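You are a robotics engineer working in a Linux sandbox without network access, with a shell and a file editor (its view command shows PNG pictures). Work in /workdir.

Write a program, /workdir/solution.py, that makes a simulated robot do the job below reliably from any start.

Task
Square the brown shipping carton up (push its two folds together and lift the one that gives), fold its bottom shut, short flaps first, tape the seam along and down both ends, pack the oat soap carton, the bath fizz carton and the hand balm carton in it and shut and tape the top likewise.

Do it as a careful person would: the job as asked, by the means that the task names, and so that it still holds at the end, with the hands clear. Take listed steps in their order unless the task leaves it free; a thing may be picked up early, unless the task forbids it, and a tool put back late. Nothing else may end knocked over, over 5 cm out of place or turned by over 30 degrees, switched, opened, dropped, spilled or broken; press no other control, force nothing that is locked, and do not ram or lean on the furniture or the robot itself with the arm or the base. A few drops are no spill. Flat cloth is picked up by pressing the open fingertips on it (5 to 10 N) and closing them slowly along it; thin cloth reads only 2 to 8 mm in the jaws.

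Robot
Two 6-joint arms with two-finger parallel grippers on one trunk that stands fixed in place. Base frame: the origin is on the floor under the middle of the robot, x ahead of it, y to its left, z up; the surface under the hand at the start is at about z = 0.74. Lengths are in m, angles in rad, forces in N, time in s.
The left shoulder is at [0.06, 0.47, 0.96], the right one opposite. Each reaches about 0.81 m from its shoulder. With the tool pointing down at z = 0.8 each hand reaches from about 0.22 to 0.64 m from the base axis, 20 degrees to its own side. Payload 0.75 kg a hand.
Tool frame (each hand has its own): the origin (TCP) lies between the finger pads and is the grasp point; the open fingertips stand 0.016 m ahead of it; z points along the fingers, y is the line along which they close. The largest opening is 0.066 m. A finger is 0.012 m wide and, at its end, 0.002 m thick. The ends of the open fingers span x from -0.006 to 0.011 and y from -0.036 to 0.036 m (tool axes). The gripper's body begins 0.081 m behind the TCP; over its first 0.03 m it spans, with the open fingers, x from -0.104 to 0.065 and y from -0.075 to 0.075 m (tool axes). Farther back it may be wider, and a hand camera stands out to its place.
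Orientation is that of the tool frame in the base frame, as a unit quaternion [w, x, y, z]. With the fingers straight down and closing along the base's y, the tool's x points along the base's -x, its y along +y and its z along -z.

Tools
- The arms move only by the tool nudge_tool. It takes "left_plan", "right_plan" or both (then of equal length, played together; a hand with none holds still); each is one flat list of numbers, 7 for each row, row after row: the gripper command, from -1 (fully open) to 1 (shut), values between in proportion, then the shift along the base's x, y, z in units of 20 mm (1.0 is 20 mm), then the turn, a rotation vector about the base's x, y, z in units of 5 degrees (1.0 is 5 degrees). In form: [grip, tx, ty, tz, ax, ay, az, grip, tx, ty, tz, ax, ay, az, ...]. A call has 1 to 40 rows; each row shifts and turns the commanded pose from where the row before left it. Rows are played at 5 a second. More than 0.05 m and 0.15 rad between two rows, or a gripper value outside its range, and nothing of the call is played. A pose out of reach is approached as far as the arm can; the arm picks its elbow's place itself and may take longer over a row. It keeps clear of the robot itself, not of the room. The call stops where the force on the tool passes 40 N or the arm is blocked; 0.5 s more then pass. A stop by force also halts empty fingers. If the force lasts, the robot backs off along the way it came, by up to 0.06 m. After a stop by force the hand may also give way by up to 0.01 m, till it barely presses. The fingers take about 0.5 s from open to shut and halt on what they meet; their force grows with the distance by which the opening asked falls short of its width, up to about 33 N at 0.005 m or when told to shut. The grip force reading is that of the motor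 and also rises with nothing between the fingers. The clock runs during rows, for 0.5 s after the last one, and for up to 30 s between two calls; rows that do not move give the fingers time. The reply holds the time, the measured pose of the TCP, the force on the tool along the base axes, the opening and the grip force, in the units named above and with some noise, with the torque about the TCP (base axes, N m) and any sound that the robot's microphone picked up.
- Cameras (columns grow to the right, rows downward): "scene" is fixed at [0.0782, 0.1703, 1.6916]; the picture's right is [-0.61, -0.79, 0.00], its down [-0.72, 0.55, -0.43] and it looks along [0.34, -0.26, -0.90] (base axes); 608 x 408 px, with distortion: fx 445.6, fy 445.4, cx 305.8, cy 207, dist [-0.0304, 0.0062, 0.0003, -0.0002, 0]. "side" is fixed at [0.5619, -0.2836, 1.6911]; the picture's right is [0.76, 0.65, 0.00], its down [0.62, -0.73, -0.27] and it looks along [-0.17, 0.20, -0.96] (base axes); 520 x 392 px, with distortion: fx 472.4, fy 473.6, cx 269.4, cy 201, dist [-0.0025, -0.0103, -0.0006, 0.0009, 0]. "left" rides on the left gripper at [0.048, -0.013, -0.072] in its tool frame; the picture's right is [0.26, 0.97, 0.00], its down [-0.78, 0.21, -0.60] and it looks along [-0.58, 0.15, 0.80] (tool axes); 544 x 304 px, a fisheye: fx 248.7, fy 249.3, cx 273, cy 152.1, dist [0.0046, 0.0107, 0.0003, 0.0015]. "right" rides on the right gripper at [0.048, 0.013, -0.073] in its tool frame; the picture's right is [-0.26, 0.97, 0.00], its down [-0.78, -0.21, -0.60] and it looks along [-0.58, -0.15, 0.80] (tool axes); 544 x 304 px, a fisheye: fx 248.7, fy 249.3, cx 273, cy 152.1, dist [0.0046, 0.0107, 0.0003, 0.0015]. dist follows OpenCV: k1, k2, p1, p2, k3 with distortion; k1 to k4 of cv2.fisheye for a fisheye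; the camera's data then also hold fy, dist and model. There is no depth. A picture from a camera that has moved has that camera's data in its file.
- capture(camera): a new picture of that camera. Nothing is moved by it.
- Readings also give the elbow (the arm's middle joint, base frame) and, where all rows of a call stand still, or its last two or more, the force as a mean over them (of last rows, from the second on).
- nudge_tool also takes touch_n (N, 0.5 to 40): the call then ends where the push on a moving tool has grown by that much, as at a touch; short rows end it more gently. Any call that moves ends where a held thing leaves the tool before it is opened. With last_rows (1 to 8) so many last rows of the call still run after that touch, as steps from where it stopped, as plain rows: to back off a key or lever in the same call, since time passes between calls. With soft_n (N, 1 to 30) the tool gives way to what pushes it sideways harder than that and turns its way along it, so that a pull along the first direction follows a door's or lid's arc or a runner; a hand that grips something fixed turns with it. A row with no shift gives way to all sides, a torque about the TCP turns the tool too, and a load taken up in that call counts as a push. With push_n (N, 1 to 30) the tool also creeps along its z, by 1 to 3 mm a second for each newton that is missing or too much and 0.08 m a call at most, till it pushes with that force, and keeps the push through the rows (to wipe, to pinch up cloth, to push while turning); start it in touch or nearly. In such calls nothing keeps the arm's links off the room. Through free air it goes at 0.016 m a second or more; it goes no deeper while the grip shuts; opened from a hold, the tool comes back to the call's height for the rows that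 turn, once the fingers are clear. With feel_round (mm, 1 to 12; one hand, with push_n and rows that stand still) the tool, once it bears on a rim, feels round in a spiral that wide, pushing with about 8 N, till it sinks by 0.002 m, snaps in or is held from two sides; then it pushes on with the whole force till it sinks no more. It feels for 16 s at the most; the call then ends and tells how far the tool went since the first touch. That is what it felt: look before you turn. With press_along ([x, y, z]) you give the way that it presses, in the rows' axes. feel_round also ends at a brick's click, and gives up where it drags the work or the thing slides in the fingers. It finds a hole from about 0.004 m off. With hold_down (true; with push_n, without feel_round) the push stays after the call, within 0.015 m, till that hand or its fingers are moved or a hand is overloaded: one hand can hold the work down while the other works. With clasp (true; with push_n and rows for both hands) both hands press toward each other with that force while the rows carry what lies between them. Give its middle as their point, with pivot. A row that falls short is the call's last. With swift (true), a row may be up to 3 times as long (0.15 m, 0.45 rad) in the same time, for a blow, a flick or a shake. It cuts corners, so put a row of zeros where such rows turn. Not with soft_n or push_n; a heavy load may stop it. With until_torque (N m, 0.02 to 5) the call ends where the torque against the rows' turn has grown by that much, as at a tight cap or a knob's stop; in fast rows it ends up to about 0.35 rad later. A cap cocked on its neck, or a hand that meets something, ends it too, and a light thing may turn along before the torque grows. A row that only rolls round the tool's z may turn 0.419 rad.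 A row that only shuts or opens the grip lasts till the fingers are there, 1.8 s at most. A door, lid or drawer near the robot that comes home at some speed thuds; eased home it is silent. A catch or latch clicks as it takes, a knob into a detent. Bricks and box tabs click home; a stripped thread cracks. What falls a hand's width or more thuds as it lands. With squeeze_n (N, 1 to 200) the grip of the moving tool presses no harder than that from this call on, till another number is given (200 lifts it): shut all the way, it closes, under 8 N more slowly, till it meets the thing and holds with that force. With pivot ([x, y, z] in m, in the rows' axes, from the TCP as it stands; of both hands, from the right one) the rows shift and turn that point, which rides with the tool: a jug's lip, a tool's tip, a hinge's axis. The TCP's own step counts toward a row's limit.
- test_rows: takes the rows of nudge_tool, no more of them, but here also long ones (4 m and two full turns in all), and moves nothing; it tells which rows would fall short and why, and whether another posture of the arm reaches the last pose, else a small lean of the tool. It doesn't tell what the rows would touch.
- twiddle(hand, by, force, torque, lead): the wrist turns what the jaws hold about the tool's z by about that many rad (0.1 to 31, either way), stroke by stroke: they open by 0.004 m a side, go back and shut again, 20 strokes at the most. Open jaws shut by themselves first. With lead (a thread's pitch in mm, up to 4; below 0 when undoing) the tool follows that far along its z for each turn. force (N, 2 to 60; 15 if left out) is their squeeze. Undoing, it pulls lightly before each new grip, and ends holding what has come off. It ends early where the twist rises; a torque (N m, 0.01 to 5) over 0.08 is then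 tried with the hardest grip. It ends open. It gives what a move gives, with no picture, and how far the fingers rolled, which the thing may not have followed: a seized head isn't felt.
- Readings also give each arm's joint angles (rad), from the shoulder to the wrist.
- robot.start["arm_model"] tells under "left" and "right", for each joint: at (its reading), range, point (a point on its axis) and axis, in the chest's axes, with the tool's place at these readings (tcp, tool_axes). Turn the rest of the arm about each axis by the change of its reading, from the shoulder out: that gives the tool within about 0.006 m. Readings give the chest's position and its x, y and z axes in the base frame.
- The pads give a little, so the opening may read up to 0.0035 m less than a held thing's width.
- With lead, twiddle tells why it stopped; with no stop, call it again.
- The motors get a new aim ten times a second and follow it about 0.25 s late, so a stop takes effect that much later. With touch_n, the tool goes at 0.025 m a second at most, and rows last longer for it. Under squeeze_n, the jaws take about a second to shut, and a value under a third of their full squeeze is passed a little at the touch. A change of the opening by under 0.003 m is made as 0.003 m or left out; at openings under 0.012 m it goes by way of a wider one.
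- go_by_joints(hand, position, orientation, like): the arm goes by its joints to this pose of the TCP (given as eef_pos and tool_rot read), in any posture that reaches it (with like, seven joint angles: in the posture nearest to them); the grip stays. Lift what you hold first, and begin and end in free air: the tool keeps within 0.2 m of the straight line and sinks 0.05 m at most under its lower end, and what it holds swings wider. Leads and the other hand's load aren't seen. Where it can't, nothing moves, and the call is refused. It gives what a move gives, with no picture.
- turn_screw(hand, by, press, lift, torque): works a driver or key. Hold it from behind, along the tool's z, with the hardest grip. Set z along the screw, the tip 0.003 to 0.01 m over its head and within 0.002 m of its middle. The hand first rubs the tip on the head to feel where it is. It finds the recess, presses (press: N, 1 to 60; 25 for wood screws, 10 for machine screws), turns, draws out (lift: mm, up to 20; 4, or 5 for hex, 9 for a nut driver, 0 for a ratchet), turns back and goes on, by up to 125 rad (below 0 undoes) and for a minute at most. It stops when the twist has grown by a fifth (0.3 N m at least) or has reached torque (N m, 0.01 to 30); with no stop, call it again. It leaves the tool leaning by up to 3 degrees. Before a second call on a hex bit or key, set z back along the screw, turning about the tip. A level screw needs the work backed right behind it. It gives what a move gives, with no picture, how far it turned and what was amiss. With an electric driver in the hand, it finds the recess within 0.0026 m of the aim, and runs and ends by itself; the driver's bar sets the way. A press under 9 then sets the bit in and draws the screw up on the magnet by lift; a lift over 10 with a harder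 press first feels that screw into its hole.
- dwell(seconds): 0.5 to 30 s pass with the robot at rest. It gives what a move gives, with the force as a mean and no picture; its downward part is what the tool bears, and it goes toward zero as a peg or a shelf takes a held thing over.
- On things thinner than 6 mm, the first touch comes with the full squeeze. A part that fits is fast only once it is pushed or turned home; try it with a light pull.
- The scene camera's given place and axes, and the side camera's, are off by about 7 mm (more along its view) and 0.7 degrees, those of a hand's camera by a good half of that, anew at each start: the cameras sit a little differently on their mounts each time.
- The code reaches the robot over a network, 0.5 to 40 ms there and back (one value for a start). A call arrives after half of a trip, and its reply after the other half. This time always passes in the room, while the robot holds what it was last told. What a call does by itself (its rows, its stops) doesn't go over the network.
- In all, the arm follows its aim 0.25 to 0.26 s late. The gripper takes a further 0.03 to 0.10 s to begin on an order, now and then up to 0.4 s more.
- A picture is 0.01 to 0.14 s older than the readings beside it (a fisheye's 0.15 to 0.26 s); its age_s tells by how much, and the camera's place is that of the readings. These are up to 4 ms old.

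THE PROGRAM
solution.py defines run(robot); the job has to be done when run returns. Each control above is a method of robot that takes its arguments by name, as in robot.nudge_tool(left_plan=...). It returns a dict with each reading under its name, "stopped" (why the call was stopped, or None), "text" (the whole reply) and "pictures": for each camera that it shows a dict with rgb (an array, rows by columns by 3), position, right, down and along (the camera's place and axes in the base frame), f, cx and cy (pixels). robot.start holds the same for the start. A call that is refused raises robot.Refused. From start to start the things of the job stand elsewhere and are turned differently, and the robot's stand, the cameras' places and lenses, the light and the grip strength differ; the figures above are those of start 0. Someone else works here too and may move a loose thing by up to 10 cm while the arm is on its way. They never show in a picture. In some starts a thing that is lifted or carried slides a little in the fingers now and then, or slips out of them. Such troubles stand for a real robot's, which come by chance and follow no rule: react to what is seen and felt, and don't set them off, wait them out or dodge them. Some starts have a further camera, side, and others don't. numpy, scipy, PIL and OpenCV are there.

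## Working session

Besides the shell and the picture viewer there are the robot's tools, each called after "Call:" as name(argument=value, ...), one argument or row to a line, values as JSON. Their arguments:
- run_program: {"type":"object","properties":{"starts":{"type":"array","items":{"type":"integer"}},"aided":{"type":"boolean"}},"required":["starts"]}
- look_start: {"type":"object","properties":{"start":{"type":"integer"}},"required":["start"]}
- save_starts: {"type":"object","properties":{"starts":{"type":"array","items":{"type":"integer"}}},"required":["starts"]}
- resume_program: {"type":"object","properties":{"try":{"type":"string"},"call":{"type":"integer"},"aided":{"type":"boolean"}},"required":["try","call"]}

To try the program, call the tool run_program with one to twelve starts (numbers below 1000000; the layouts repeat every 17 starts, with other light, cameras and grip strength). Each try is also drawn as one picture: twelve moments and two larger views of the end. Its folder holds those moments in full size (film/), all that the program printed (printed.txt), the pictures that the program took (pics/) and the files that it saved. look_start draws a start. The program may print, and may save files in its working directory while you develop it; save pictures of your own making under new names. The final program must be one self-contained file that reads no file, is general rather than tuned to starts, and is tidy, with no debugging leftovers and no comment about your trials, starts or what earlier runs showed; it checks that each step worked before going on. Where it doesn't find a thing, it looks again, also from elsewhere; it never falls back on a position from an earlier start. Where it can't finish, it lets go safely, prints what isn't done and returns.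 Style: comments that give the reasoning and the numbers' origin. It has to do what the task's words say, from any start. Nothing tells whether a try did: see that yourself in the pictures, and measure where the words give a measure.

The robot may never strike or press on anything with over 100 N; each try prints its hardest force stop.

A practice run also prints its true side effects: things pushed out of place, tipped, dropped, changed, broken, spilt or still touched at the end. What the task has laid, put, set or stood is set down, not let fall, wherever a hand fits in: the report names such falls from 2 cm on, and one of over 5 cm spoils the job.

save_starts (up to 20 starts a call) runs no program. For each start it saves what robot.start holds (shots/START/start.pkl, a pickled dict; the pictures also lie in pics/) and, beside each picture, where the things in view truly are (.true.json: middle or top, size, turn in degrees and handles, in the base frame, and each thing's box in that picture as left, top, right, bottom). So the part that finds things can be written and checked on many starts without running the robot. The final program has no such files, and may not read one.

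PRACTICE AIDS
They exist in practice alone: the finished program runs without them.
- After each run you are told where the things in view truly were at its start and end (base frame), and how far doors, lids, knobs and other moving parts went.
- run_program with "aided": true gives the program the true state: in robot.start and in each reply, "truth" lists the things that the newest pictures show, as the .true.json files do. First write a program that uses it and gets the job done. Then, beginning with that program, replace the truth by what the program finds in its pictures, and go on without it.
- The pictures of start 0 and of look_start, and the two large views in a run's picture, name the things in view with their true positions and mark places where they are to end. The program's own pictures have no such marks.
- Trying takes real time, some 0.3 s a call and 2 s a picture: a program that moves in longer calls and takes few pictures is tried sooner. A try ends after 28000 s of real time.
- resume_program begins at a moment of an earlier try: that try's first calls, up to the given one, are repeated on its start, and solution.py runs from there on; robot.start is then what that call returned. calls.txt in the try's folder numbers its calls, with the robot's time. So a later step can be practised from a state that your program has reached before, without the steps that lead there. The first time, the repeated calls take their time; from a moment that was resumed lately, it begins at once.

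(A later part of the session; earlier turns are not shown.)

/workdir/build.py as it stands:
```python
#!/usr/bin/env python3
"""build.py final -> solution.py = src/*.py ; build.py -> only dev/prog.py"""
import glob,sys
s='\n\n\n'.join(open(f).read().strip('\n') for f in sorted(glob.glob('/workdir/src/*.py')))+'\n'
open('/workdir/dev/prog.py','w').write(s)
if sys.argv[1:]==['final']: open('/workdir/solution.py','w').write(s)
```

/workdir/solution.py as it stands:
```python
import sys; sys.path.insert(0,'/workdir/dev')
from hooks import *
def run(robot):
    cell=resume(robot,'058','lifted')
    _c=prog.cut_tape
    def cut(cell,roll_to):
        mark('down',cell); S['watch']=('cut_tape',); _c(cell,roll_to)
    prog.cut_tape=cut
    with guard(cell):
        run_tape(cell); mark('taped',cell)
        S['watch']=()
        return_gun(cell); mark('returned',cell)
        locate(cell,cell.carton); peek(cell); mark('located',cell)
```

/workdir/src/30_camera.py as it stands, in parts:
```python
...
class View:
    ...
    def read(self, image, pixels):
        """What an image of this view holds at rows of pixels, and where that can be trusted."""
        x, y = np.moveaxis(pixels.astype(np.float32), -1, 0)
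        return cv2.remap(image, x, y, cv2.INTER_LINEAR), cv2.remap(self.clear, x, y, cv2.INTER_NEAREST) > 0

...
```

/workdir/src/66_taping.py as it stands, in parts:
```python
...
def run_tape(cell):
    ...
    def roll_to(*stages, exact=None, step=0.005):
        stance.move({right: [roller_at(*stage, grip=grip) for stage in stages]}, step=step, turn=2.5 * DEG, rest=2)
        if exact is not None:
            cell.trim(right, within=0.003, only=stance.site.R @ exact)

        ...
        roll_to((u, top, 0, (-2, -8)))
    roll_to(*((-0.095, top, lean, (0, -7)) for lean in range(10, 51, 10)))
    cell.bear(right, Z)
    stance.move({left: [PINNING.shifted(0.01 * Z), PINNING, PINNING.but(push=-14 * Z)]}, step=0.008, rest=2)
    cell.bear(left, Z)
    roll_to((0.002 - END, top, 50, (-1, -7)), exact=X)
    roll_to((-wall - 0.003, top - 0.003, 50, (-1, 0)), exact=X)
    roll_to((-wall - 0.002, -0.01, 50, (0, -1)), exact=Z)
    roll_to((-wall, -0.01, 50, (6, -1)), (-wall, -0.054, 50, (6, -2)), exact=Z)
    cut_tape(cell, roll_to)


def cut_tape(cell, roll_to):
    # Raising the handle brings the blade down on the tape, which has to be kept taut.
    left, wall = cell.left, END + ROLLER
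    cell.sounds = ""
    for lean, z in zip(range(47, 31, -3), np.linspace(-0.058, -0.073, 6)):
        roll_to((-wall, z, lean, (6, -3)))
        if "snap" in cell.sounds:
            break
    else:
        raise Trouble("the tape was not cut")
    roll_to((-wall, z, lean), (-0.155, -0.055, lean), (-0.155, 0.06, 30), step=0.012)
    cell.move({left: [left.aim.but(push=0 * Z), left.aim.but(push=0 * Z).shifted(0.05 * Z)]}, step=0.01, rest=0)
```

View /workdir/runs/060_start8/film.png

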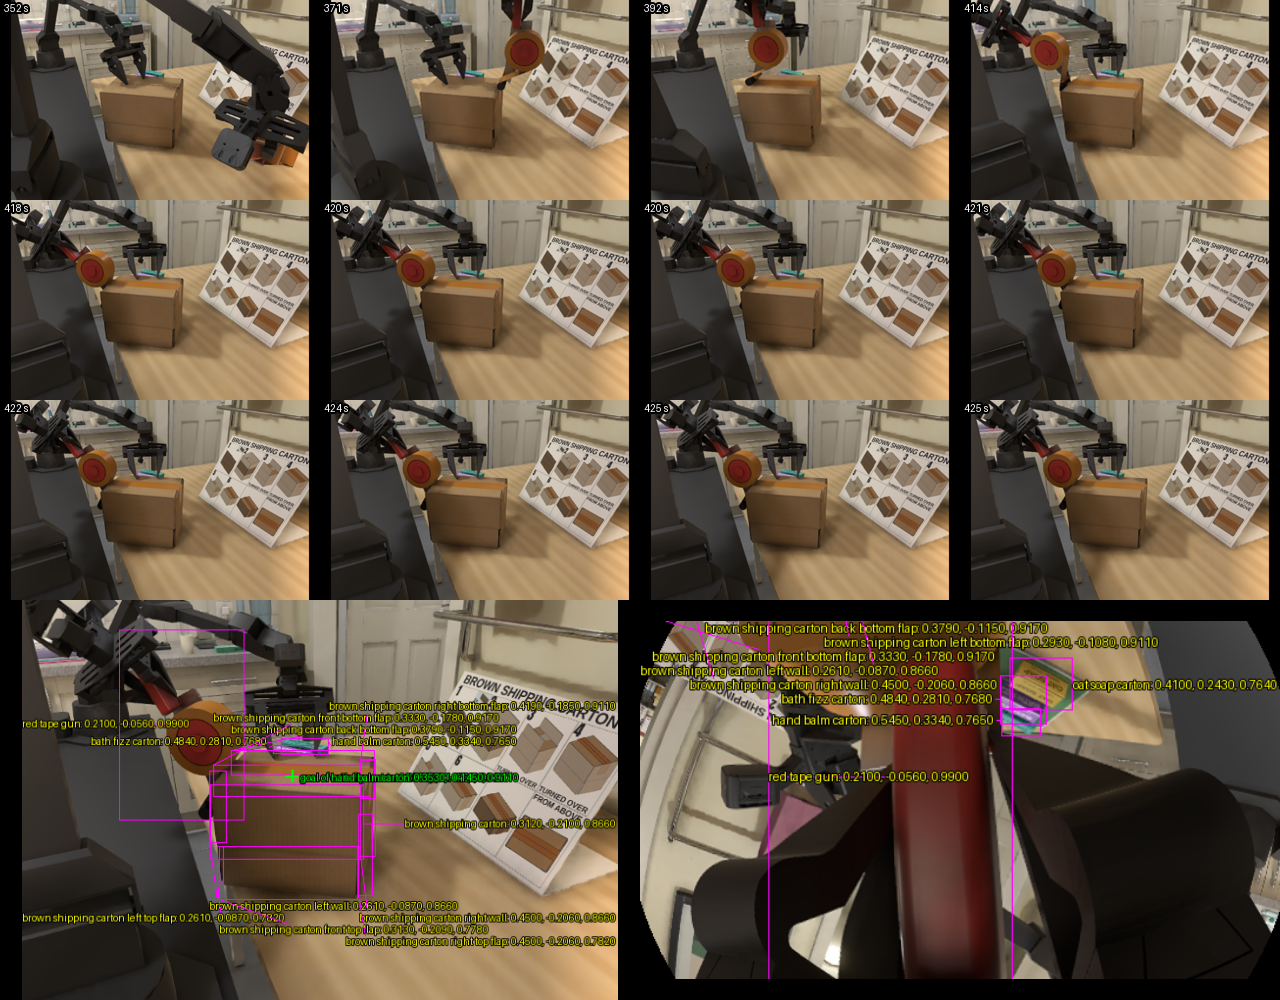

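```bash
cd /workdir && python3 - <<'E'
p='src/66_taping.py'; s=open(p).read()
s=s.replace("(-wall, -0.054, 50, (6, -2)), exact=Z)","(-wall, -0.044, 50, (6, -2)), exact=Z)")
s=s.replace("for lean, z in zip(range(47, 31, -3), np.linspace(-0.058, -0.073, 6)):","for lean, z in zip(range(47, 28, -3), np.linspace(-0.045, -0.048, 7)):")
s=s.replace("roll_to((-wall, z, lean, (6, -3)))","roll_to((-wall, z, lean, (5, -2)))")
open(p,'w').write(s)
E
./build.py; sed -n 60,170p src/30_camera.py; cat src/40_vision.py
```

```text
def looking(arm, eye, target, roll=0.0):
    """The aim that puts a hand's camera at `eye` with `target` in view above the fingers."""
    mount = MOUNT[arm.name]
    sight = mount.R @ vec(0, -np.sin(14 * DEG), np.cos(14 * DEG))
    R = axes_from(target - eye, Rz(roll * DEG) @ -X - Z / 2) @ axes_from(sight, X).T
    return Aim(eye - R @ mount.p, R, WIDEST)


def features(views):
    """SIFT features of one camera's views, except on the fingers, which are dark in them all."""
    lit = np.percentile([v.rgb.max(-1) for v in views], 80, axis=0) > 95
    mask = cv2.erode(lit.astype(np.uint8), np.ones((9, 9), np.uint8))
    sift = cv2.SIFT_create(1500, contrastThreshold=0.015, enable_precise_upscale=True)
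    found = []
    for view in views:
        points, looks = sift.detectAndCompute(cv2.cvtColor(view.rgb, cv2.COLOR_RGB2GRAY), mask)
        if len(points) > 10:
            found.append((view, view.bearings(np.array([p.pt for p in points])),
                          np.sqrt(looks / looks.sum(1, keepdims=True))))
    return found


def matches(first, second, gate, ratio):
    """Bearings of features that look alike and whose rays pass within `gate` rad of each other."""
    (a, bearings_a, looks_a), (b, bearings_b, looks_b) = first, second
    rays_a, rays_b, base = bearings_a @ a.eye.R.T, bearings_b @ b.eye.R.T, unit(b.eye.p - a.eye.p)
    normals = unit(np.cross(base, rays_a))
    meet = ((np.abs(normals @ rays_b.T) < gate) & (np.cross(normals, base) @ rays_b.T > 0)
            & ((rays_a @ base)[:, None] > rays_b @ base - gate))
    unlike = np.sqrt(np.maximum(2 - 2 * np.where(meet, looks_a @ looks_b.T, 0), 0))
    rows = np.arange(len(unlike))
    best, second_best = np.argpartition(unlike, 1, axis=1)[:, :2].T
    good = ((unlike[rows, best] < np.minimum(0.42, ratio * unlike[rows, second_best]))
            & (unlike.argmin(0)[best] == rows))
    return bearings_a[good], bearings_b[best[good]]


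def calibrate(rig, views):
    """Find both arms' errors from the rule that two rays to one feature must meet.

    The readings are off by degrees at the wrist, which is centimetres at the fingertips, but
    mostly as constant offsets of the joints. Returns the features' places.
    """
    found = [f for arm in rig.arms for f in features([v for v in views if v.arm is arm])]
    # How large the errors are expected to be, after the robot's description.
    prior = np.tile(np.repeat([1.2 * DEG, 3 * DEG, 0.0025, 0.3 * DEG, 0.004], 3), 2)

    def leverage(view):
        """How the camera's place and turn change with each of the 30 errors."""
        own = np.hstack([view.arm.jacobian(view.angles + view.arm.errors[:6], view.eye.p),
                         np.kron(np.eye(2), view.hand.R), np.eye(6, 3)])
        return np.hstack([own * (view.arm is arm) for arm in rig.arms])

    # Each round matches anew within a narrower gate, and tolerates ever smaller misses (rad).
    for gate, ratio, tolerances in ((0.2, 0.72, np.geomspace(0.06, 0.004, 10)),
                                    (0.02, 0.75, np.geomspace(0.008, 0.003, 4)),
                                    (0.008, 0.8, np.geomspace(0.003, 0.002, 4))):
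        pairs = [(a[0], b[0], *matches(a, b, gate, ratio)) for a, b in itertools.combinations(found, 2)
                 if length(a[0].eye.p - b[0].eye.p) > 0.03]
        pairs = [pair for pair in pairs if len(pair[2]) >= 5]
        if len(pairs) < len(views):
            raise Trouble("too few features to calibrate the arms")
        for tolerance in tolerances:
            errors = np.concatenate([arm.errors for arm in rig.arms])
            normal, slope, places = np.diag(prior ** -2), errors / prior ** 2, []
            levers = {view: leverage(view) for view in views}
            for first, second, a, b in pairs:
                a, b, base = a @ first.eye.R.T, b @ second.eye.R.T, second.eye.p - first.eye.p
                na, nb, ab = np.cross(base, a), np.cross(base, b), np.cross(a, b)
                size = np.hypot(length(na), length(nb))[:, None]
                miss = (ab @ base)[:, None] / size
                by_base = ab - miss * (np.cross(a, na) + np.cross(b, nb)) / size
                by_a = np.cross(a, -nb - miss * np.cross(na, base) / size)
                by_b = np.cross(b, na - miss * np.cross(nb, base) / size)
                J = (np.hstack([-by_base, by_a]) @ levers[first] + np.hstack([by_base, by_b]) @ levers[second]) / size
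                weighted = J / (1 + (miss / tolerance) ** 2) ** 2 / (3 * tolerance) ** 2
                normal, slope = normal + weighted.T @ J, slope + weighted.T @ miss[:, 0]
                sure = (np.abs(miss[:, 0]) < tolerance) & (length(ab) > 0.15)
                places.append((first.eye.p + a * ((nb * ab).sum(1) / length(ab) ** 2)[:, None])[sure])
            rig.left.errors, rig.right.errors = np.split(errors - np.linalg.solve(normal, slope), 2)
            for view in views:
                view.place()
    return np.vstack(places)


# Camera place, spot looked at on the table, and roll in degrees. The set swings every joint
# widely, as the calibration needs, and stays 0.16 m above the table. It shows the goods
# (left), the carton (middle) and the tape gun (right) from at least three sides each.
SURVEY = {
    "left": ((0.21, 0.34, 1.16, 0.43, 0.19, 70), (0.28, 0.39, 0.98, 0.47, -0.16, 80),
             (0.45, 0.40, 0.99, 0.49, -0.06, 30), (0.25, 0.31, 0.96, 0.51, -0.20, -70),
             (0.32, 0.11, 0.98, 0.46, -0.22, -70), (0.35, 0.07, 1.03, 0.51, -0.16, -70),
             (0.39, -0.04, 1.11, 0.45, -0.21, 80), (0.38, 0.03, 1.11, 0.41, 0.13, 60),
             (0.30, 0.18, 1.16, 0.46, 0.16, -70)),
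    "right": ((0.35, -0.04, 1.01, 0.47, -0.07, 10), (0.35, -0.15, 1.03, 0.49, -0.13, 80),
              (0.41, -0.13, 1.09, 0.53, -0.72, -70), (0.37, -0.27, 1.16, 0.57, -0.62, -50),
              (0.22, -0.28, 1.03, 0.50, -0.14, -80), (0.21, -0.35, 0.99, 0.52, -0.12, -80),
              (0.21, -0.53, 0.96, 0.55, -0.20, 80), (0.23, -0.60, 0.99, 0.49, -0.05, -30),
              (0.38, -0.60, 1.22, 0.53, -0.46, -70))}


def survey(rig, scatter=0.0):
    """Look round with each hand in turn; `scatter` varies the places for a second round."""
    views = []
    for arm in rig.right, rig.left:
        rig.park(rig.other(arm))
        for *eye, x, y, roll in SURVEY[arm.name]:
            eye = eye + scatter * rig.random.uniform((-1, -1, 0), (0, 1, 1))
            rig.travel({arm: (looking(arm, eye, vec(x, y, TABLE), roll), 1)})
            views.append(View(rig, arm))
    return views
# ======================================================================================
# Finding known shapes in pictures. A shape is an array of parallelograms, four corners
# each: their borders are the edges to look for, and they hide what lies behind them.
# ======================================================================================

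def plate(corner, first, second):
    return corner + np.array([0 * first, first, first + second, second])


def line(start, end):
    return np.array([start, end, end, start], float)


def cuboid(size, middle=(0, 0, 0)):
    sides = np.diag(size)
    return np.array([plate(middle - sides.sum(0) / 2 + far * sides[k], sides[k - 1], sides[k - 2])
                     for k in range(3) for far in (0, 1)])


def ring(radius, middle):
    points = middle + radius * Rz(np.linspace(0, 2 * np.pi, 25)) @ X
    return np.array([line(a, b) for a, b in zip(points, points[1:])])


def edges_of(shape):
    return np.stack([shape, np.roll(shape, -1, 1)], 2).reshape(-1, 2, 3)


def stations(shape, spacing):
    """Evenly spaced spots on the shape's distinct edges: which edge, and how far along it."""
    edges = edges_of(shape)
    spans = length(edges[:, 1] - edges[:, 0])
    distinct = np.unique(edges.mean(1).round(4), axis=0, return_index=True)[1]
    counts = [(k, max(1, int(spans[k] / spacing))) for k in distinct if spans[k] > 0.002]
    return (np.concatenate([np.full(n, k) for k, n in counts]),
            np.concatenate([0.06 + 0.88 * (np.arange(n) + 0.5) / n for _, n in counts]))


def points_on(shape, which, part):
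    start, end = np.moveaxis(edges_of(shape)[which], 1, 0)
    return start + (end - start) * part[:, None], unit(end - start)


def hidden(eye, points, shape):
    """Which points lie more than 3 mm behind one of the shape's plates."""
    corner, first, second = shape[:, 0], shape[:, 1] - shape[:, 0], shape[:, 3] - shape[:, 0]
    normal, rays = np.cross(first, second), points - eye
    part = ((corner - eye) * normal).sum(1) / (rays @ normal.T + 1e-15)
    hit = eye + part[..., None] * rays[:, None] - corner
    behind = (part > 0) & ((1 - part) * length(rays)[:, None] > 0.003)
    for across in np.cross(second, normal), np.cross(normal, first):
        share = (hit * across).sum(2) / (length(normal) ** 2 + 1e-15)
        behind &= np.abs(share - 0.5) < 0.49
    return behind.any(1)


def edge_candidates(view, image, points, tangents, reach):
    """Look across each point's edge, `reach` pixels either way, for steps in the image.

    Returns the unit normals in the picture, the steps' offsets and weights, and which points
    could be looked at.
    """
    pixels = view.pixels(points)
    along = view.pixels(points + 0.001 * tangents) - pixels
    normals = unit(along[:, ::-1] * (1, -1) + 1e-9)
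    offsets = np.arange(-reach - 1.5, reach + 1.6, 0.5)
    across = pixels[:, None] + normals[:, None] * offsets[:, None]
    strips, valid = zip(*(view.read(image, across + k * normals[:, None, ::-1] * (1, -1)) for k in (-2, 0, 2)))
    strip, valid = np.atleast_3d(np.mean(strips, 0)), np.all(valid, 0)
    steps = length(strip[:, 4:] - strip[:, :-4]) * (valid[:, 4:] & valid[:, :-4])
    before, step, after = steps[:, :-2], steps[:, 1:-1], steps[:, 2:]
    peak = (step >= before) & (step > after) & (before > 0) & (after > 0)
    refined = offsets[3:-3] + 0.25 * peak * (before - after) / np.minimum(before - 2 * step + after, -1e-6)
    # Steps under 0.04 are grain; above 0.2 they all count much the same.
    weights = peak * np.clip((step - 0.04) / (step + 0.1), 0, 1)
    return normals, refined, weights, valid[:, len(offsets) // 2] & (length(along) > 0.15)


def fit(shape_at, guess, spread, images, reaches=(12, 8, 5, 3, 2.5), behind=()):
    """Adjust the numbers of `shape_at(*numbers)` until its edges lie on those in the images.

    `spread` is how far off each guess may be, `images` maps views to what is searched in them,
    and `behind` holds further plates that block the sight. Returns the numbers, the share of
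    the visible edges that was found, and the numbers' uncertainty.
    """
    numbers, spread = np.array(guess, float), np.array(spread, float)
    for reach in reaches:
        shape = shape_at(*numbers)
        spots = stations(shape, 0.007)
        points, tangents = points_on(shape, *spots)
        nudged = np.array([points_on(shape_at(*(numbers + 0.001 * step)), *spots)[0] for step in np.diag(spread)])
        rows = []
        for view, image in images.items():
            seen = ~hidden(view.eye.p, points, np.array([*shape, *behind])) & (view.eye.local(points)[:, 2] > 0.02)
            if seen.any():
                normals, offsets, weights, usable = edge_candidates(view, image, points[seen], tangents[seen], reach)
                J = ((view.pixels(nudged[:, seen]) - view.pixels(points[seen])) * normals).sum(2).T / 0.001
                if usable.any():
                    rows.append((J[usable], offsets[usable], weights[usable]))
        if not rows:
            return numbers, 0.0, spread
        J, offsets, weights = map(np.vstack, zip(*rows))
        change = np.zeros(len(numbers))
        for blur in np.geomspace(0.6 * reach, max(0.8, 0.2 * reach), 6):
            likely = weights * np.exp(-0.5 * ((offsets - (J @ change)[:, None]) / blur) ** 2)
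            weighted = J.T / (likely.sum(1) + 0.15) / (2 * blur) ** 2
            normal = weighted * likely.sum(1) @ J + np.eye(len(numbers))
            change = np.linalg.solve(normal, weighted @ (likely * offsets).sum(1) - (numbers - guess) / spread)
        numbers = numbers + change * spread
    found = (likely.max(1) > 0.15).sum() / (len(likely) + 10)
    return numbers, found, spread * np.sqrt(np.diag(np.linalg.inv(normal)))


def tones(views):
    return {view: view.tones for view in views}


def level_grid(middle, reach, height, cell):
    steps = np.arange(-round(reach / cell), round(reach / cell) + 1) * cell
    return np.stack(np.broadcast_arrays(middle[0] + steps[:, None], middle[1] + steps, height), -1)


def likely_places(shape, views, middle, reach, yaws, count=4):
    """The best (x, y, yaw) for a shape on the table, by trying all within `reach` of `middle`.

    The pictures are laid onto the plane of each level edge. A step there counts for the shape
    if it runs the edge's way, and against it if it runs across, so that clutter cancels.
    """
    cell = 0.003
    points, tangents = points_on(shape, *stations(shape, 0.015))
    level = np.abs(tangents[:, 2]) < 0.1
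    points, tangents = points[level], tangents[level]
    span = 2 * round(reach / cell) + 1
    margin = int(length(points[:, :2]).max() / cell) + 1
    heights, layers = (points[:, 2] / 0.008).round(), {}
    for height in set(heights):
        grid = level_grid(middle, reach + margin * cell, TABLE + points[heights == height, 2].mean(), cell)
        total, seen = 0, 1
        for view in views:
            image, valid = view.read(cv2.GaussianBlur(view.tones, (0, 0), 1), view.pixels(grid))
            valid = cv2.erode(valid.astype(np.uint8), np.ones((3, 3), np.uint8))
            slope = np.gradient(image, axis=0) + 1j * np.gradient(image, axis=1)
            total, seen = total + valid * (slope ** 2).sum(2) / (length(slope) ** 2 + 0.04 ** 2), seen + valid
        layers[height] = gaussian_filter(total / seen, 1.2)
    scores = np.zeros((len(yaws), span, span))
    for score, yaw in zip(scores, yaws):
        cells = (points @ Rz(yaw).T / cell).round().astype(int) + margin
        turns = np.exp(-2j * (np.arctan2(tangents[:, 1], tangents[:, 0]) + yaw))
        for (i, j, _), turn, height in zip(cells, turns, heights):
            score -= (layers[height][i:i + span, j:j + span] * turn).real
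    peaks = np.argwhere(scores == maximum_filter(scores, (5, 9, 9)))
    best = peaks[np.argsort(-scores[tuple(peaks.T)])[:count]]
    return [(*(middle[:2] + (peak[1:] - span // 2) * cell), yaws[peak[0]]) for peak in best]


# Each colour is a set of conditions on warmth and tint, met where they are above zero.
COLOURS = {"yellow": lambda w, t: (-0.11 - t, (w - 0.3) / 2, t + 0.43 * w + 0.12),
           "purple": lambda w, t: (t - 0.13, 0.05 - w),
           "teal": lambda w, t: ((-0.35 - w) / 2, -0.15 - t),
           "red": lambda w, t: ((t - 0.25) / 2, (w - 0.5) / 2),
           "orange": lambda w, t: ((w - 0.75) / 2, t + 0.17)}


def painted(views, colour):
    """For each view an image that is 1 on the colour and 0 elsewhere, with the print filled in."""
    return {view: cv2.morphologyEx(np.clip(np.min(COLOURS[colour](view.warmth, view.tint), 0) / 0.12 + 0.5, 0, 1),
                                   cv2.MORPH_CLOSE, np.ones((5, 5), np.uint8)) for view in views}


def patches(images, middle, reach, height):
    """Patches of a level plane on which most views show the colour, largest first."""
    grid = level_grid(middle, reach, height, 0.004)
    votes, seen = 0, 0.3
    for view, image in images.items():
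        colour, valid = view.read(image, view.pixels(grid))
        valid = valid * unit(view.eye.p - grid)[..., 2] ** 2  # steep views tell the most
        votes, seen = votes + valid * colour, seen + valid
    count, labels = cv2.connectedComponents((votes / seen > 0.5).astype(np.uint8))
    return sorted((grid[labels == k] for k in range(1, count) if (labels == k).sum() > 25), key=len, reverse=True)
```

Call:
resume_program(
  try="058_start8",
  call=257,
  aided=true,
)

```text
start 8: the program ran to its end; ended at 466 s after 68 calls; force stops 0; side effects: none; picture: runs/061_start8/film.png
truly, at the start (base frame, m): brown shipping carton middle [0.401, -0.083, 0.742], turned -76.0 degrees; oat soap carton middle [0.41, 0.243, 0.764], turned -52.0 degrees; brown shipping carton inside top [0.358, -0.094, 0.818], turned -76.0 degrees; bath fizz carton middle [0.484, 0.281, 0.768], turned -52.0 degrees; hand balm carton middle [0.545, 0.334, 0.765], turned -52.0 degrees; green work board middle [0.48, 0.284, 0.744], turned -52.0 degrees; brown shipping carton left bottom flap middle [0.31, -0.069, 0.748], turned to 0.0 degrees (shut 90.0, open 0.0); brown shipping carton front bottom flap middle [0.315, -0.104, 0.742], turned to 0.0 degrees (shut 90.0, open 0.0); brown shipping carton left wall middle [0.392, -0.049, 0.748], turned to 2.0 degrees (shut 90.0, open 0.0); brown shipping carton left top flap middle [0.475, -0.028, 0.748], turned to 0.0 degrees (shut 90.0, open 0.0); brown shipping carton back bottom flap middle [0.351, -0.25, 0.751], turned to 0.0 degrees (shut 90.0, open 0.0); brown shipping carton front top flap middle [0.487, -0.062, 0.742], turned to 0.0 degrees (shut 90.0, open 0.0); brown shipping carton back wall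 middle [0.437, -0.228, 0.751], turned to 178.0 degrees (shut 90.0, open 0.0); brown shipping carton right bottom flap middle [0.363, -0.283, 0.744], turned to -0.0 degrees (shut 90.0, open 0.0); brown shipping carton right wall middle [0.446, -0.263, 0.744], turned to 2.0 degrees (shut 90.0, open 0.0); brown shipping carton back top flap middle [0.523, -0.207, 0.751], turned to 0.0 degrees (shut 90.0, open 0.0)
truly, at the end (base frame, m): brown shipping carton middle [0.298, -0.201, 0.866], turned -34.0 degrees; oat soap carton middle [0.41, 0.243, 0.764], turned -52.0 degrees; brown shipping carton inside top [0.34, -0.137, 0.911], turned -34.0 degrees; bath fizz carton middle [0.484, 0.281, 0.768], turned -52.0 degrees; hand balm carton middle [0.545, 0.334, 0.765], turned -52.0 degrees; brown shipping carton front bottom flap middle [0.319, -0.169, 0.917], turned to 90.4 degrees (shut 90.0, open 0.0); brown shipping carton left bottom flap middle [0.281, -0.098, 0.911], turned to 93.9 degrees (shut 90.0, open 0.0); brown shipping carton back bottom flap middle [0.367, -0.108, 0.917], turned to 90.4 degrees (shut 90.0, open 0.0); brown shipping carton right bottom flap middle [0.405, -0.178, 0.911], turned to 92.9 degrees (shut 90.0, open 0.0); brown shipping carton right wall middle [0.436, -0.201, 0.866], turned to 87.8 degrees (shut 90.0, open 0.0); brown shipping carton left wall middle [0.25, -0.076, 0.866], turned to 87.8 degrees (shut 90.0, open 0.0); brown shipping carton back wall middle [0.388, -0.076, 0.866], turned to 92.2 degrees (shut 90.0, open 0.0); brown shipping carton front top flap middle [0.298, -0.2, 0.778], turned to 1.3 degrees (shut 90.0, open 0.0); brown shipping carton right top flap middle [0.435, -0.201, 0.782], turned to 0.0 degrees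 (shut 90.0, open 0.0); brown shipping carton left top flap middle [0.25, -0.076, 0.782], turned to -0.0 degrees (shut 90.0, open 0.0); red tape gun middle [0.469, -0.498, 0.769], turned 24.0 degrees
truly, parts that move: brown shipping carton left bottom flap turns from 90 (shut) to 0 (open) degrees: 0 at the start, 0 to 97.6 on the way, 93.9 at the end; brown shipping carton front bottom flap turns from 90 (shut) to 0 (open) degrees: 0 at the start, 0 to 90.6 on the way, 90.4 at the end; brown shipping carton left wall turns from 90 (shut) to 0 (open) degrees: 2 at the start, 2 to 87.8 on the way, 87.8 at the end; brown shipping carton left top flap turns from 90 (shut) to 0 (open) degrees: 0 at the start, 0 to 0 on the way, -0 at the end; brown shipping carton back bottom flap turns from 90 (shut) to 0 (open) degrees: 0 at the start, 0 to 90.4 on the way, 90.4 at the end; brown shipping carton front top flap turns from 90 (shut) to 0 (open) degrees: 0 at the start, 0 to 3.2 on the way, 1.3 at the end; brown shipping carton back wall turns from 90 (shut) to 0 (open) degrees: 178 at the start, 92.2 to 178 on the way, 92.2 at the end; brown shipping carton right bottom flap turns from 90 (shut) to 0 (open) degrees: -0 at the start, -0 to 92.9 on the way, 92.9 at the end
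TROUBLE cannot find the carton bottom up
```

```bash
cd /workdir && W=200 ./st | tail -62 | cut -c1-190
```

```text
#265 nu run_tape:1735 t363 r[0.502 -0.222 1.049] e[-2 0 -0][-0 0 0] F[2 0 -5] w22 
#266 nu run_tape:1737 t366 r[0.481 -0.205 1.050] e[-9 7 1][0 1 1] F[8 -1 -3] w22  heard: rip
#267 nu run_tape:1738 t369 r[0.480 -0.203 1.098] e[-9 13 4][1 1 0] F[3 -2 -6] w22  heard: rip
#268 nu run_tape:1738 t370 r[0.480 -0.203 1.096] e[-9 13 2][1 1 0] F[6 -1 -2] w22 
#269 nu run_tape:1740 t372 r[0.482 -0.206 1.114] e[-6 9 1][1 0 -0] F[-1 1 -7] w22 
#270 nu run_tape:1741 t373 r[0.470 -0.198 1.114] e[-0 6 0][1 -0 -0] F[4 1 -1] w22 
#271 nu run_tape:1741 t374 r[0.472 -0.202 1.115] e[2 1 2][1 -0 -0] F[-2 -1 -7] w22 
#272 nu run_tape:1742 t376 r[0.473 -0.203 1.113] e[5 -1 2][0 -0 -0] F[3 -1 10] w22  heard: rip
#273 nu bear:456 t377 r[0.472 -0.203 1.113] e[3 -2 2][0 0 -0] F[-0 -1 2] w22 
#274 nu run_tape:1744 t380 r[0.422 -0.170 1.113] e[-1 1 2][0 0 0] F[4 1 6] w22  heard: rip, rip
#275 nu run_tape:1745 t383 l[0.311 -0.118 0.955] e[-3 -0 -4][1 0 -0] F[1 -1 -2] w66 
#276 nu run_tape:1747 t385 l[0.404 -0.030 0.978] e[2 3 1][0 -0 0] F[-3 3 -1] w66 
#277 nu run_tape:1750 t389 r[0.363 -0.132 1.113] e[-3 2 2][1 1 -0] F[2 2 5] w22  heard: rip, rip
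#278 nu run_tape:1750 t393 r[0.298 -0.090 1.113] e[-5 3 2][1 1 -0] F[2 2 4] w22  heard: rip, rip
#279 nu run_tape:1751 t400 r[0.180 -0.013 1.075] e[1 -1 1][-0 0 1] F[0 -2 2] w22  heard: rip, rip
#280 nu run_tape:1751 t402 r[0.176 -0.011 1.072] e[1 -1 0][-0 0 1] F[-0 -2 2] w22 
#281 nu bear:456 t403 r[0.176 -0.011 1.071] e[2 -1 0][-0 -0 1] F[-1 -2 4] w22 
#282 nu run_tape:1753 t407 l[0.369 -0.101 0.925] e[-1 -2 6][-1 0 0] F[-0 0 22] w66 
#283 nu bear:456 t408 l[0.369 -0.099 0.925] e[-1 -0 6][0 -0 -0] F[0 0 14] w66 
#284 nu run_tape:1755 t410 r[0.164 -0.003 1.070] e[2 -4 -1][-0 -0 0] F[0 -3 2] w22  heard: rip
#285 nu run_tape:1755 t411 r[0.160 0.000 1.070] e[-1 0 -1][-0 0 0] F[2 -3 1] w22 
#286 nu run_tape:1756 t413 r[0.144 0.009 1.071] e[-4 1 0][1 0 -0] F[1 -3 -5] w22 
#287 nu run_tape:1756 t414 r[0.147 0.008 1.065] e[0 0 -4][0 0 0] F[-1 4 -4] w22 
#288 nu run_tape:1757 t416 r[0.149 0.008 1.048] e[-0 2 -2][1 0 -0] F[-1 1 -4] w22 
#289 nu run_tape:1758 t419 r[0.161 0.002 1.014] e[10 -8 0][0 -0 -1] F[-3 3 -3] w23  heard: rip
MARK down call 289
#290 nu cut_tape:1767 t420 r[0.167 -0.001 1.014] e[11 -8 -3][-0 -1 -2] F[-4 6 -5] w23  heard: snap
      291 C [-4 -1] -1 t90 R [-112 -1 -48] [-7 2 -5] L [-1 46 8] [-0 0 15] gun err [2 -5 -10] [7 -3 -2]
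#292 nu cut_tape:1772 t425 r[0.177 -0.008 1.147] e[7 -2 -2][-0 -1 -0] F[1 2 -6] w23 
      293 C [-4 -1] -1 t90 R [-148 2 58] [-0 2 -6] L [-1 45 8] [-1 -0 16] gun err [-0 -4 -10] [7 -4 -4]
#294 nu cut_tape:1773 t427 l[0.370 -0.100 0.965] e[-1 -1 -3][1 0 -0] F[-0 -0 -2] w66 
      295 C [-4 -1] -1 t90 R [-149 2 59] [-0 1 -6] L [-0 46 48] [-0 -0 -2] gun err [-1 -4 -11] [7 -4 -4]
MARK taped call 295
#296 go return_gun:1694 t429 r[0.233 -0.105 1.277] e[1 0 -2][0 -0 -0] F[0 1 -6] w22 
#297 go return_gun:1694 t430 r[0.382 -0.214 1.236] e[1 -0 -1][-0 0 -0] F[3 3 -0] w22 
#298 go return_gun:1694 t432 r[0.462 -0.382 1.197] e[2 -2 -0][-0 -0 0] F[5 2 -0] w22 
#299 go return_gun:1694 t433 r[0.456 -0.565 1.163] e[1 -3 0][-0 -0 -0] F[3 -1 -2] w22 
#300 go return_gun:1694 t434 r[0.455 -0.552 0.976] e[1 -1 1][-0 -0 0] F[2 -1 -4] w22 
#301 go return_gun:1694 t435 r[0.456 -0.522 0.902] e[2 0 5][-0 -1 0] F[-1 -0 -3] w22 
#302 nu return_gun:1695 t437 r[0.455 -0.522 0.899] e[0 1 -0][-0 -0 0] F[-0 -1 -3] w22 
#303 nu return_gun:1696 t439 r[0.450 -0.526 0.822] e[4 -3 4][0 -1 -1] F[-3 -0 -1] w22 
#304 nu return_gun:1698 t443 r[0.440 -0.529 0.751] e[-2 -1 -1][0 1 -1] F[-3 0 11] w22 
#305 nu return_gun:1700 t444 r[0.440 -0.530 0.751] e[-2 -2 -1][0 1 -1] F[-0 -0 -0] w50 
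#306 nu return_gun:1703 t447 r[0.438 -0.530 0.835] e[-4 -2 -7][0 1 -1] F[-0 0 -2] w50 
MARK returned call 306
#307 go look:1180 t448 l[0.355 0.029 1.026] e[2 0 -3][0 0 -0] F[3 -4 1] w66 
#309 ca init:43 t449   C[0.298, -0.201, 0.866] y-34 t90 bB90 bT0 bW92 fB90 lB94 lT-0 lW88 rB93 rT0 rW88 red [0.469, -0.498, 0.769] y24 t0
#310 nu look:1180 t450 r[0.439 -0.530 0.836] e[-3 -2 -6][0 1 -0] F[0 1 -1] w66 
#311 go look:1180 t452 r[0.416 -0.282 1.035] e[-0 -1 -2][-1 0 0] F[0 0 -2] w66 
#313 ca init:43 t453   C[0.298, -0.201, 0.866] y-34 t90 bB90 bT0 bW92 fB90 fT1 lB94 lT-0 lW88 rB93 rT0 rW88
   find bottom up n2 (0.06,) found 0.46 at [348 -136] -33.6 off [1 4] -0.5 truth [5 5] 0.4 h0.1 skew 0.3 flaps [90 90 96 103] 0.2s
#314 go look:1180 t455 l[0.257 -0.035 1.056] e[-3 -1 -1][0 0 -1] F[1 1 -2] w66 
#316 ca init:43 t456   C[0.298, -0.201, 0.866] y-34 t90 bB90 bT0 bW92 fB90 fT1 lB94 lT-0 lW88 rB93 rT0 rW88
#317 go look:1180 t457 r[0.350 -0.211 1.086] e[-0 0 -1][-0 0 0] F[1 -1 -1] w66 
#319 ca init:43 t458   C[0.298, -0.201, 0.866] y-34 t90 bB90 bT0 bW92 fB90 fT1 lB94 lT-0 lW88 rB93 rT0 rW88
   find bottom up n4 (0.12,) found 0.44 at [336 -157] -32.9 off [2 -21] 0.2 truth [7 -19] 1.1 h2.7 skew 6.2 flaps [92 93 91 90] 0.4s
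#320 go look:1180 t462 l[0.313 -0.088 1.092] e[-0 1 1][0 -0 0] F[-2 4 -2] w66 
#322 ca init:43 t463   C[0.298, -0.201, 0.866] y-34 t90 bB90 bW92 fB90 fT1 lB94 lT-0 lW88 rB93 rT0 rW88 red [0.469, -0.498, 0.769] y24 t0
#323 go look:1180 t465 r[0.342 -0.280 1.053] e[0 -1 0][-0 -0 -0] F[0 0 1] w66 
#325 ca init:43 t466   C[0.298, -0.201, 0.866] y-34 t90 bB90 bW92 fB90 fT1 lB94 lT-0 lW88 rB93 rT0 rW88 red [0.469, -0.498, 0.769] y24 t0
   find bottom up n6 (0.2,) found 0.39 at [360 -116] -33.4 off [0 27] -0.3 truth [4 28] 0.6 h1.8 skew 0.4 flaps [91 89 90 90] 0.7s
TROUBLE cannot find the carton bottom up
```

View /workdir/runs/061_start8/film.png

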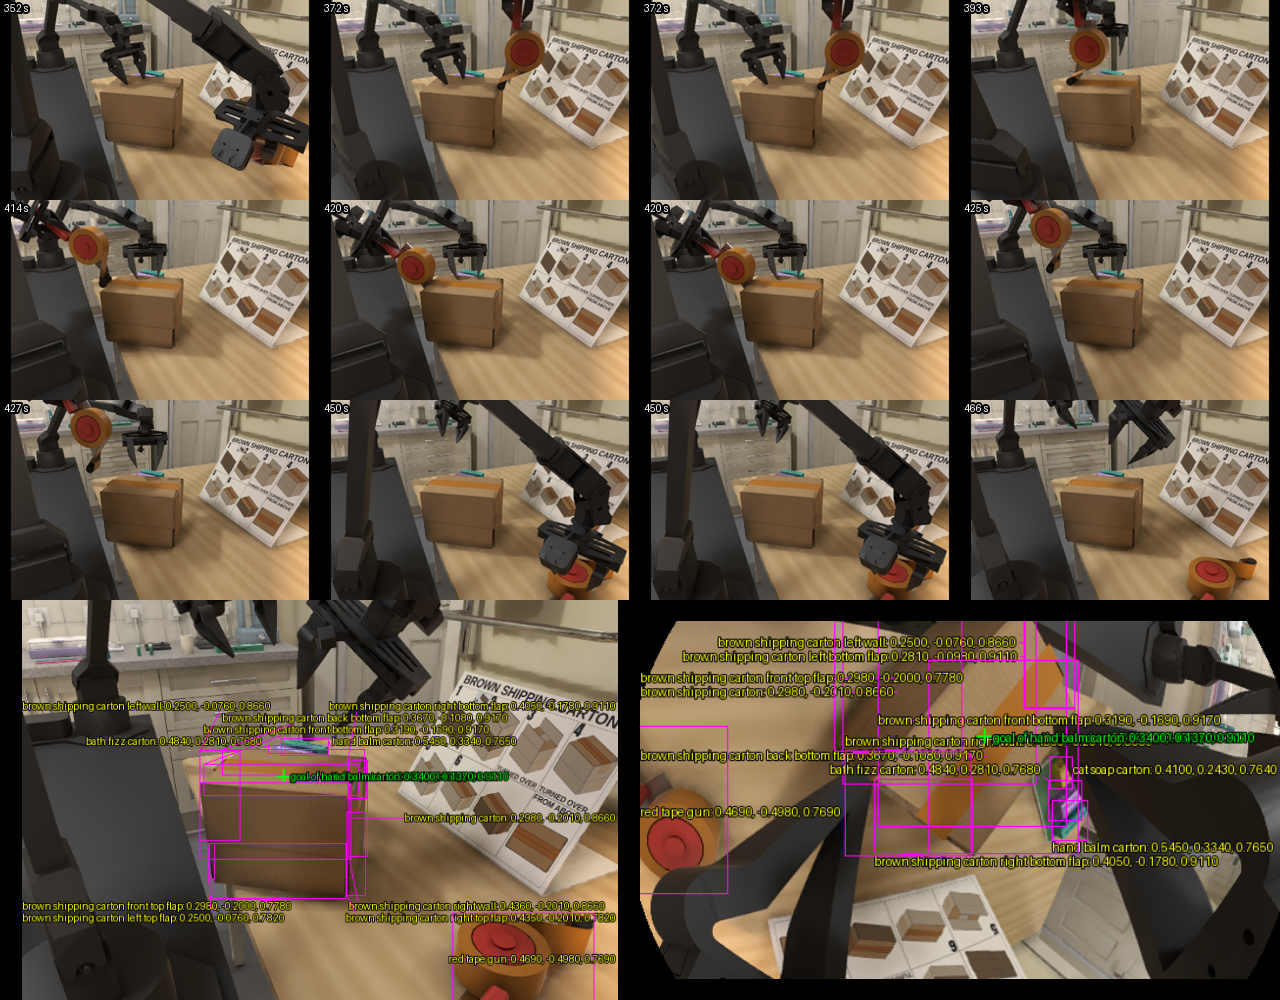

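```bash
cd /workdir && cat vv; cat dev/ld.py; ./vv 300 330 3 1.0
```

```text
#!/usr/bin/env python3
# vv lo hi [cols] [scale] [run]: montage of saved views (and scene peeks) of the last run
import sys
exec(open('/workdir/dev/ld.py').read())
a=sys.argv[1:]; d=rundirs(a[4])[0] if len(a)>4 else sorted(glob.glob('/workdir/runs/*'))[-1]
it=[(v.n,bgr(v,f'{v.n} {v.arm.name}')) for v in views_of(d,int(a[0]),int(a[1]))]
it+=[(n,cv2.putText(cv2.imread(p),str(n),(4,16),0,.55,(0,255,255),1)) for p in glob.glob(d+'/s0*.png') for n in [int(p[-8:-4])] if int(a[0])<=n<=int(a[1])]
sheet([i for _,i in sorted(it,key=lambda x:x[0])],int(a[2]) if len(a)>2 else 3,float(a[3]) if len(a)>3 else .8)
import sys,os; sys.path.insert(0,'/workdir/dev'); os.makedirs('/tmp/dry',exist_ok=True); os.chdir('/tmp/dry')
from hooks import *
import glob
def rundirs(r): return sorted(glob.glob(f'/workdir/runs/{r}*'))
def last(): return sorted(glob.glob('/workdir/runs/*'),key=os.path.getmtime)[-1]
def load(d,name='survey'): return pickle.load(open(f'{d}/mark_{name}.pk','rb'))[0]
def views_of(d,lo=0,hi=9999): return [pickle.load(open(p,'rb')) for p in sorted(glob.glob(d+'/v0*.pkl')) if lo<=int(p.split('/')[-1][1:5])<=hi]
def truth_of(views): return {k:t for v in views for k,t in v.truth.items()}
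def sheet(ims,cols,scale=1,name='/workdir/v/m.png'):
    ims=[cv2.resize(i,None,fx=scale,fy=scale,interpolation=cv2.INTER_AREA if scale<1 else cv2.INTER_CUBIC) for i in ims]
    H=max(i.shape[0] for i in ims);W=max(i.shape[1] for i in ims)
    ims=[cv2.copyMakeBorder(i,0,H-i.shape[0],0,W-i.shape[1],0) for i in ims]
    while len(ims)%cols: ims.append(np.zeros_like(ims[0]))
    cv2.imwrite(name,np.vstack([np.hstack(ims[i:i+cols]) for i in range(0,len(ims),cols)]))
def bgr(v,label=None):
    im=v.rgb[...,::-1].copy()
    if label is not None: cv2.putText(im,str(label),(4,16),0,.55,(0,255,255),1)
    return im
def survey_data():
    for d in rundirs('042')+rundirs('043'):
        rig,views,P=load(d)
        for v in views: v.develop()
        yield d.split('start')[-1],rig,views,P,truth_of(views)
def fr(t): return Frame(vec(*t['centre']),Rz(t['yaw']*DEG))
def draw(v,shape,scale=1.5,im=None,col=(0,0,255),behind=()):
    if im is None: im=cv2.resize(v.rgb[...,::-1],None,fx=scale,fy=scale,interpolation=cv2.INTER_CUBIC)
    P=points_on(shape,*stations(shape,.005))[0]
    P=P[~hidden(v.eye.p,P,np.array([*shape,*behind]))&(v.eye.local(P)[:,2]>.02)]
    for u in v.pixels(P): cv2.circle(im,tuple(int(round(c*16)) for c in (u+.5)*scale-.5),12,col,-1,cv2.LINE_AA,4)
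    return im
def why(cell,needs,site):
    o=[]
    for n_,way in enumerate(needs.ways):
        arm=way.arm; e,style,b=cell.judge(way,site); aims=[a.within(site,*style) for a in way.aims]
        room,b=arm.best_bend(aims); q=np.array([arm.solve(a.tip,a.R,b) for a in aims])-arm.errors[:6]
        m=np.minimum(q-LOWEST,HIGHEST-q); m[:,4]=np.minimum(m[:,4],abs(q[:,4])); k,j=np.unravel_index(m.argmin(),m.shape)
        w=[(room/10/DEG,f'{arm.name[0]}{n_}.{k}q{j+1}')]
        for k,a in enumerate(aims):
            P=arm.shape(arm.solve(a.tip,a.R,b),a.gap,bare=.03)
            w+=[(clearance(P,B)/.015,f'{arm.name[0]}{n_}.{k}-{n[:5]}') for n,B in cell.things.items() if n not in way.touches]
        o.append(min(w))
    o+=[(clearance(site.world(needs.swept),B)/.015,f'C-{n[:5]}') for n,B in cell.things.items() if n not in ('carton','table')]
    return ' '.join(f'{n}:{e:.1f}' for e,n in sorted(o)[:3] if e<1) or 'ok'
def fs(F): return f'({F.p[0]*1e3:.0f} {F.p[1]*1e3:.0f} {F.yaw/DEG:.0f})'
def plan_view(cell,extra=(),name='/workdir/v/m.png',ret=False):
    im=np.full((600,900,3),255,np.uint8); px=lambda p:(int(350-p[1]*700),int(600-p[0]*700))
    for n,B in cell.things.items():
        if n=='table': continue
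        for b in B:
            for p in b.skin(.01):
                if p[2]>.735: cv2.circle(im,px(p),0,(0,0,0) if p[2]<.77 else(190,190,190),-1)
    for P,col in extra:
        for p in P: cv2.circle(im,px(p),1,col,-1)
    if ret: return im
    cv2.imwrite(name,im)
```

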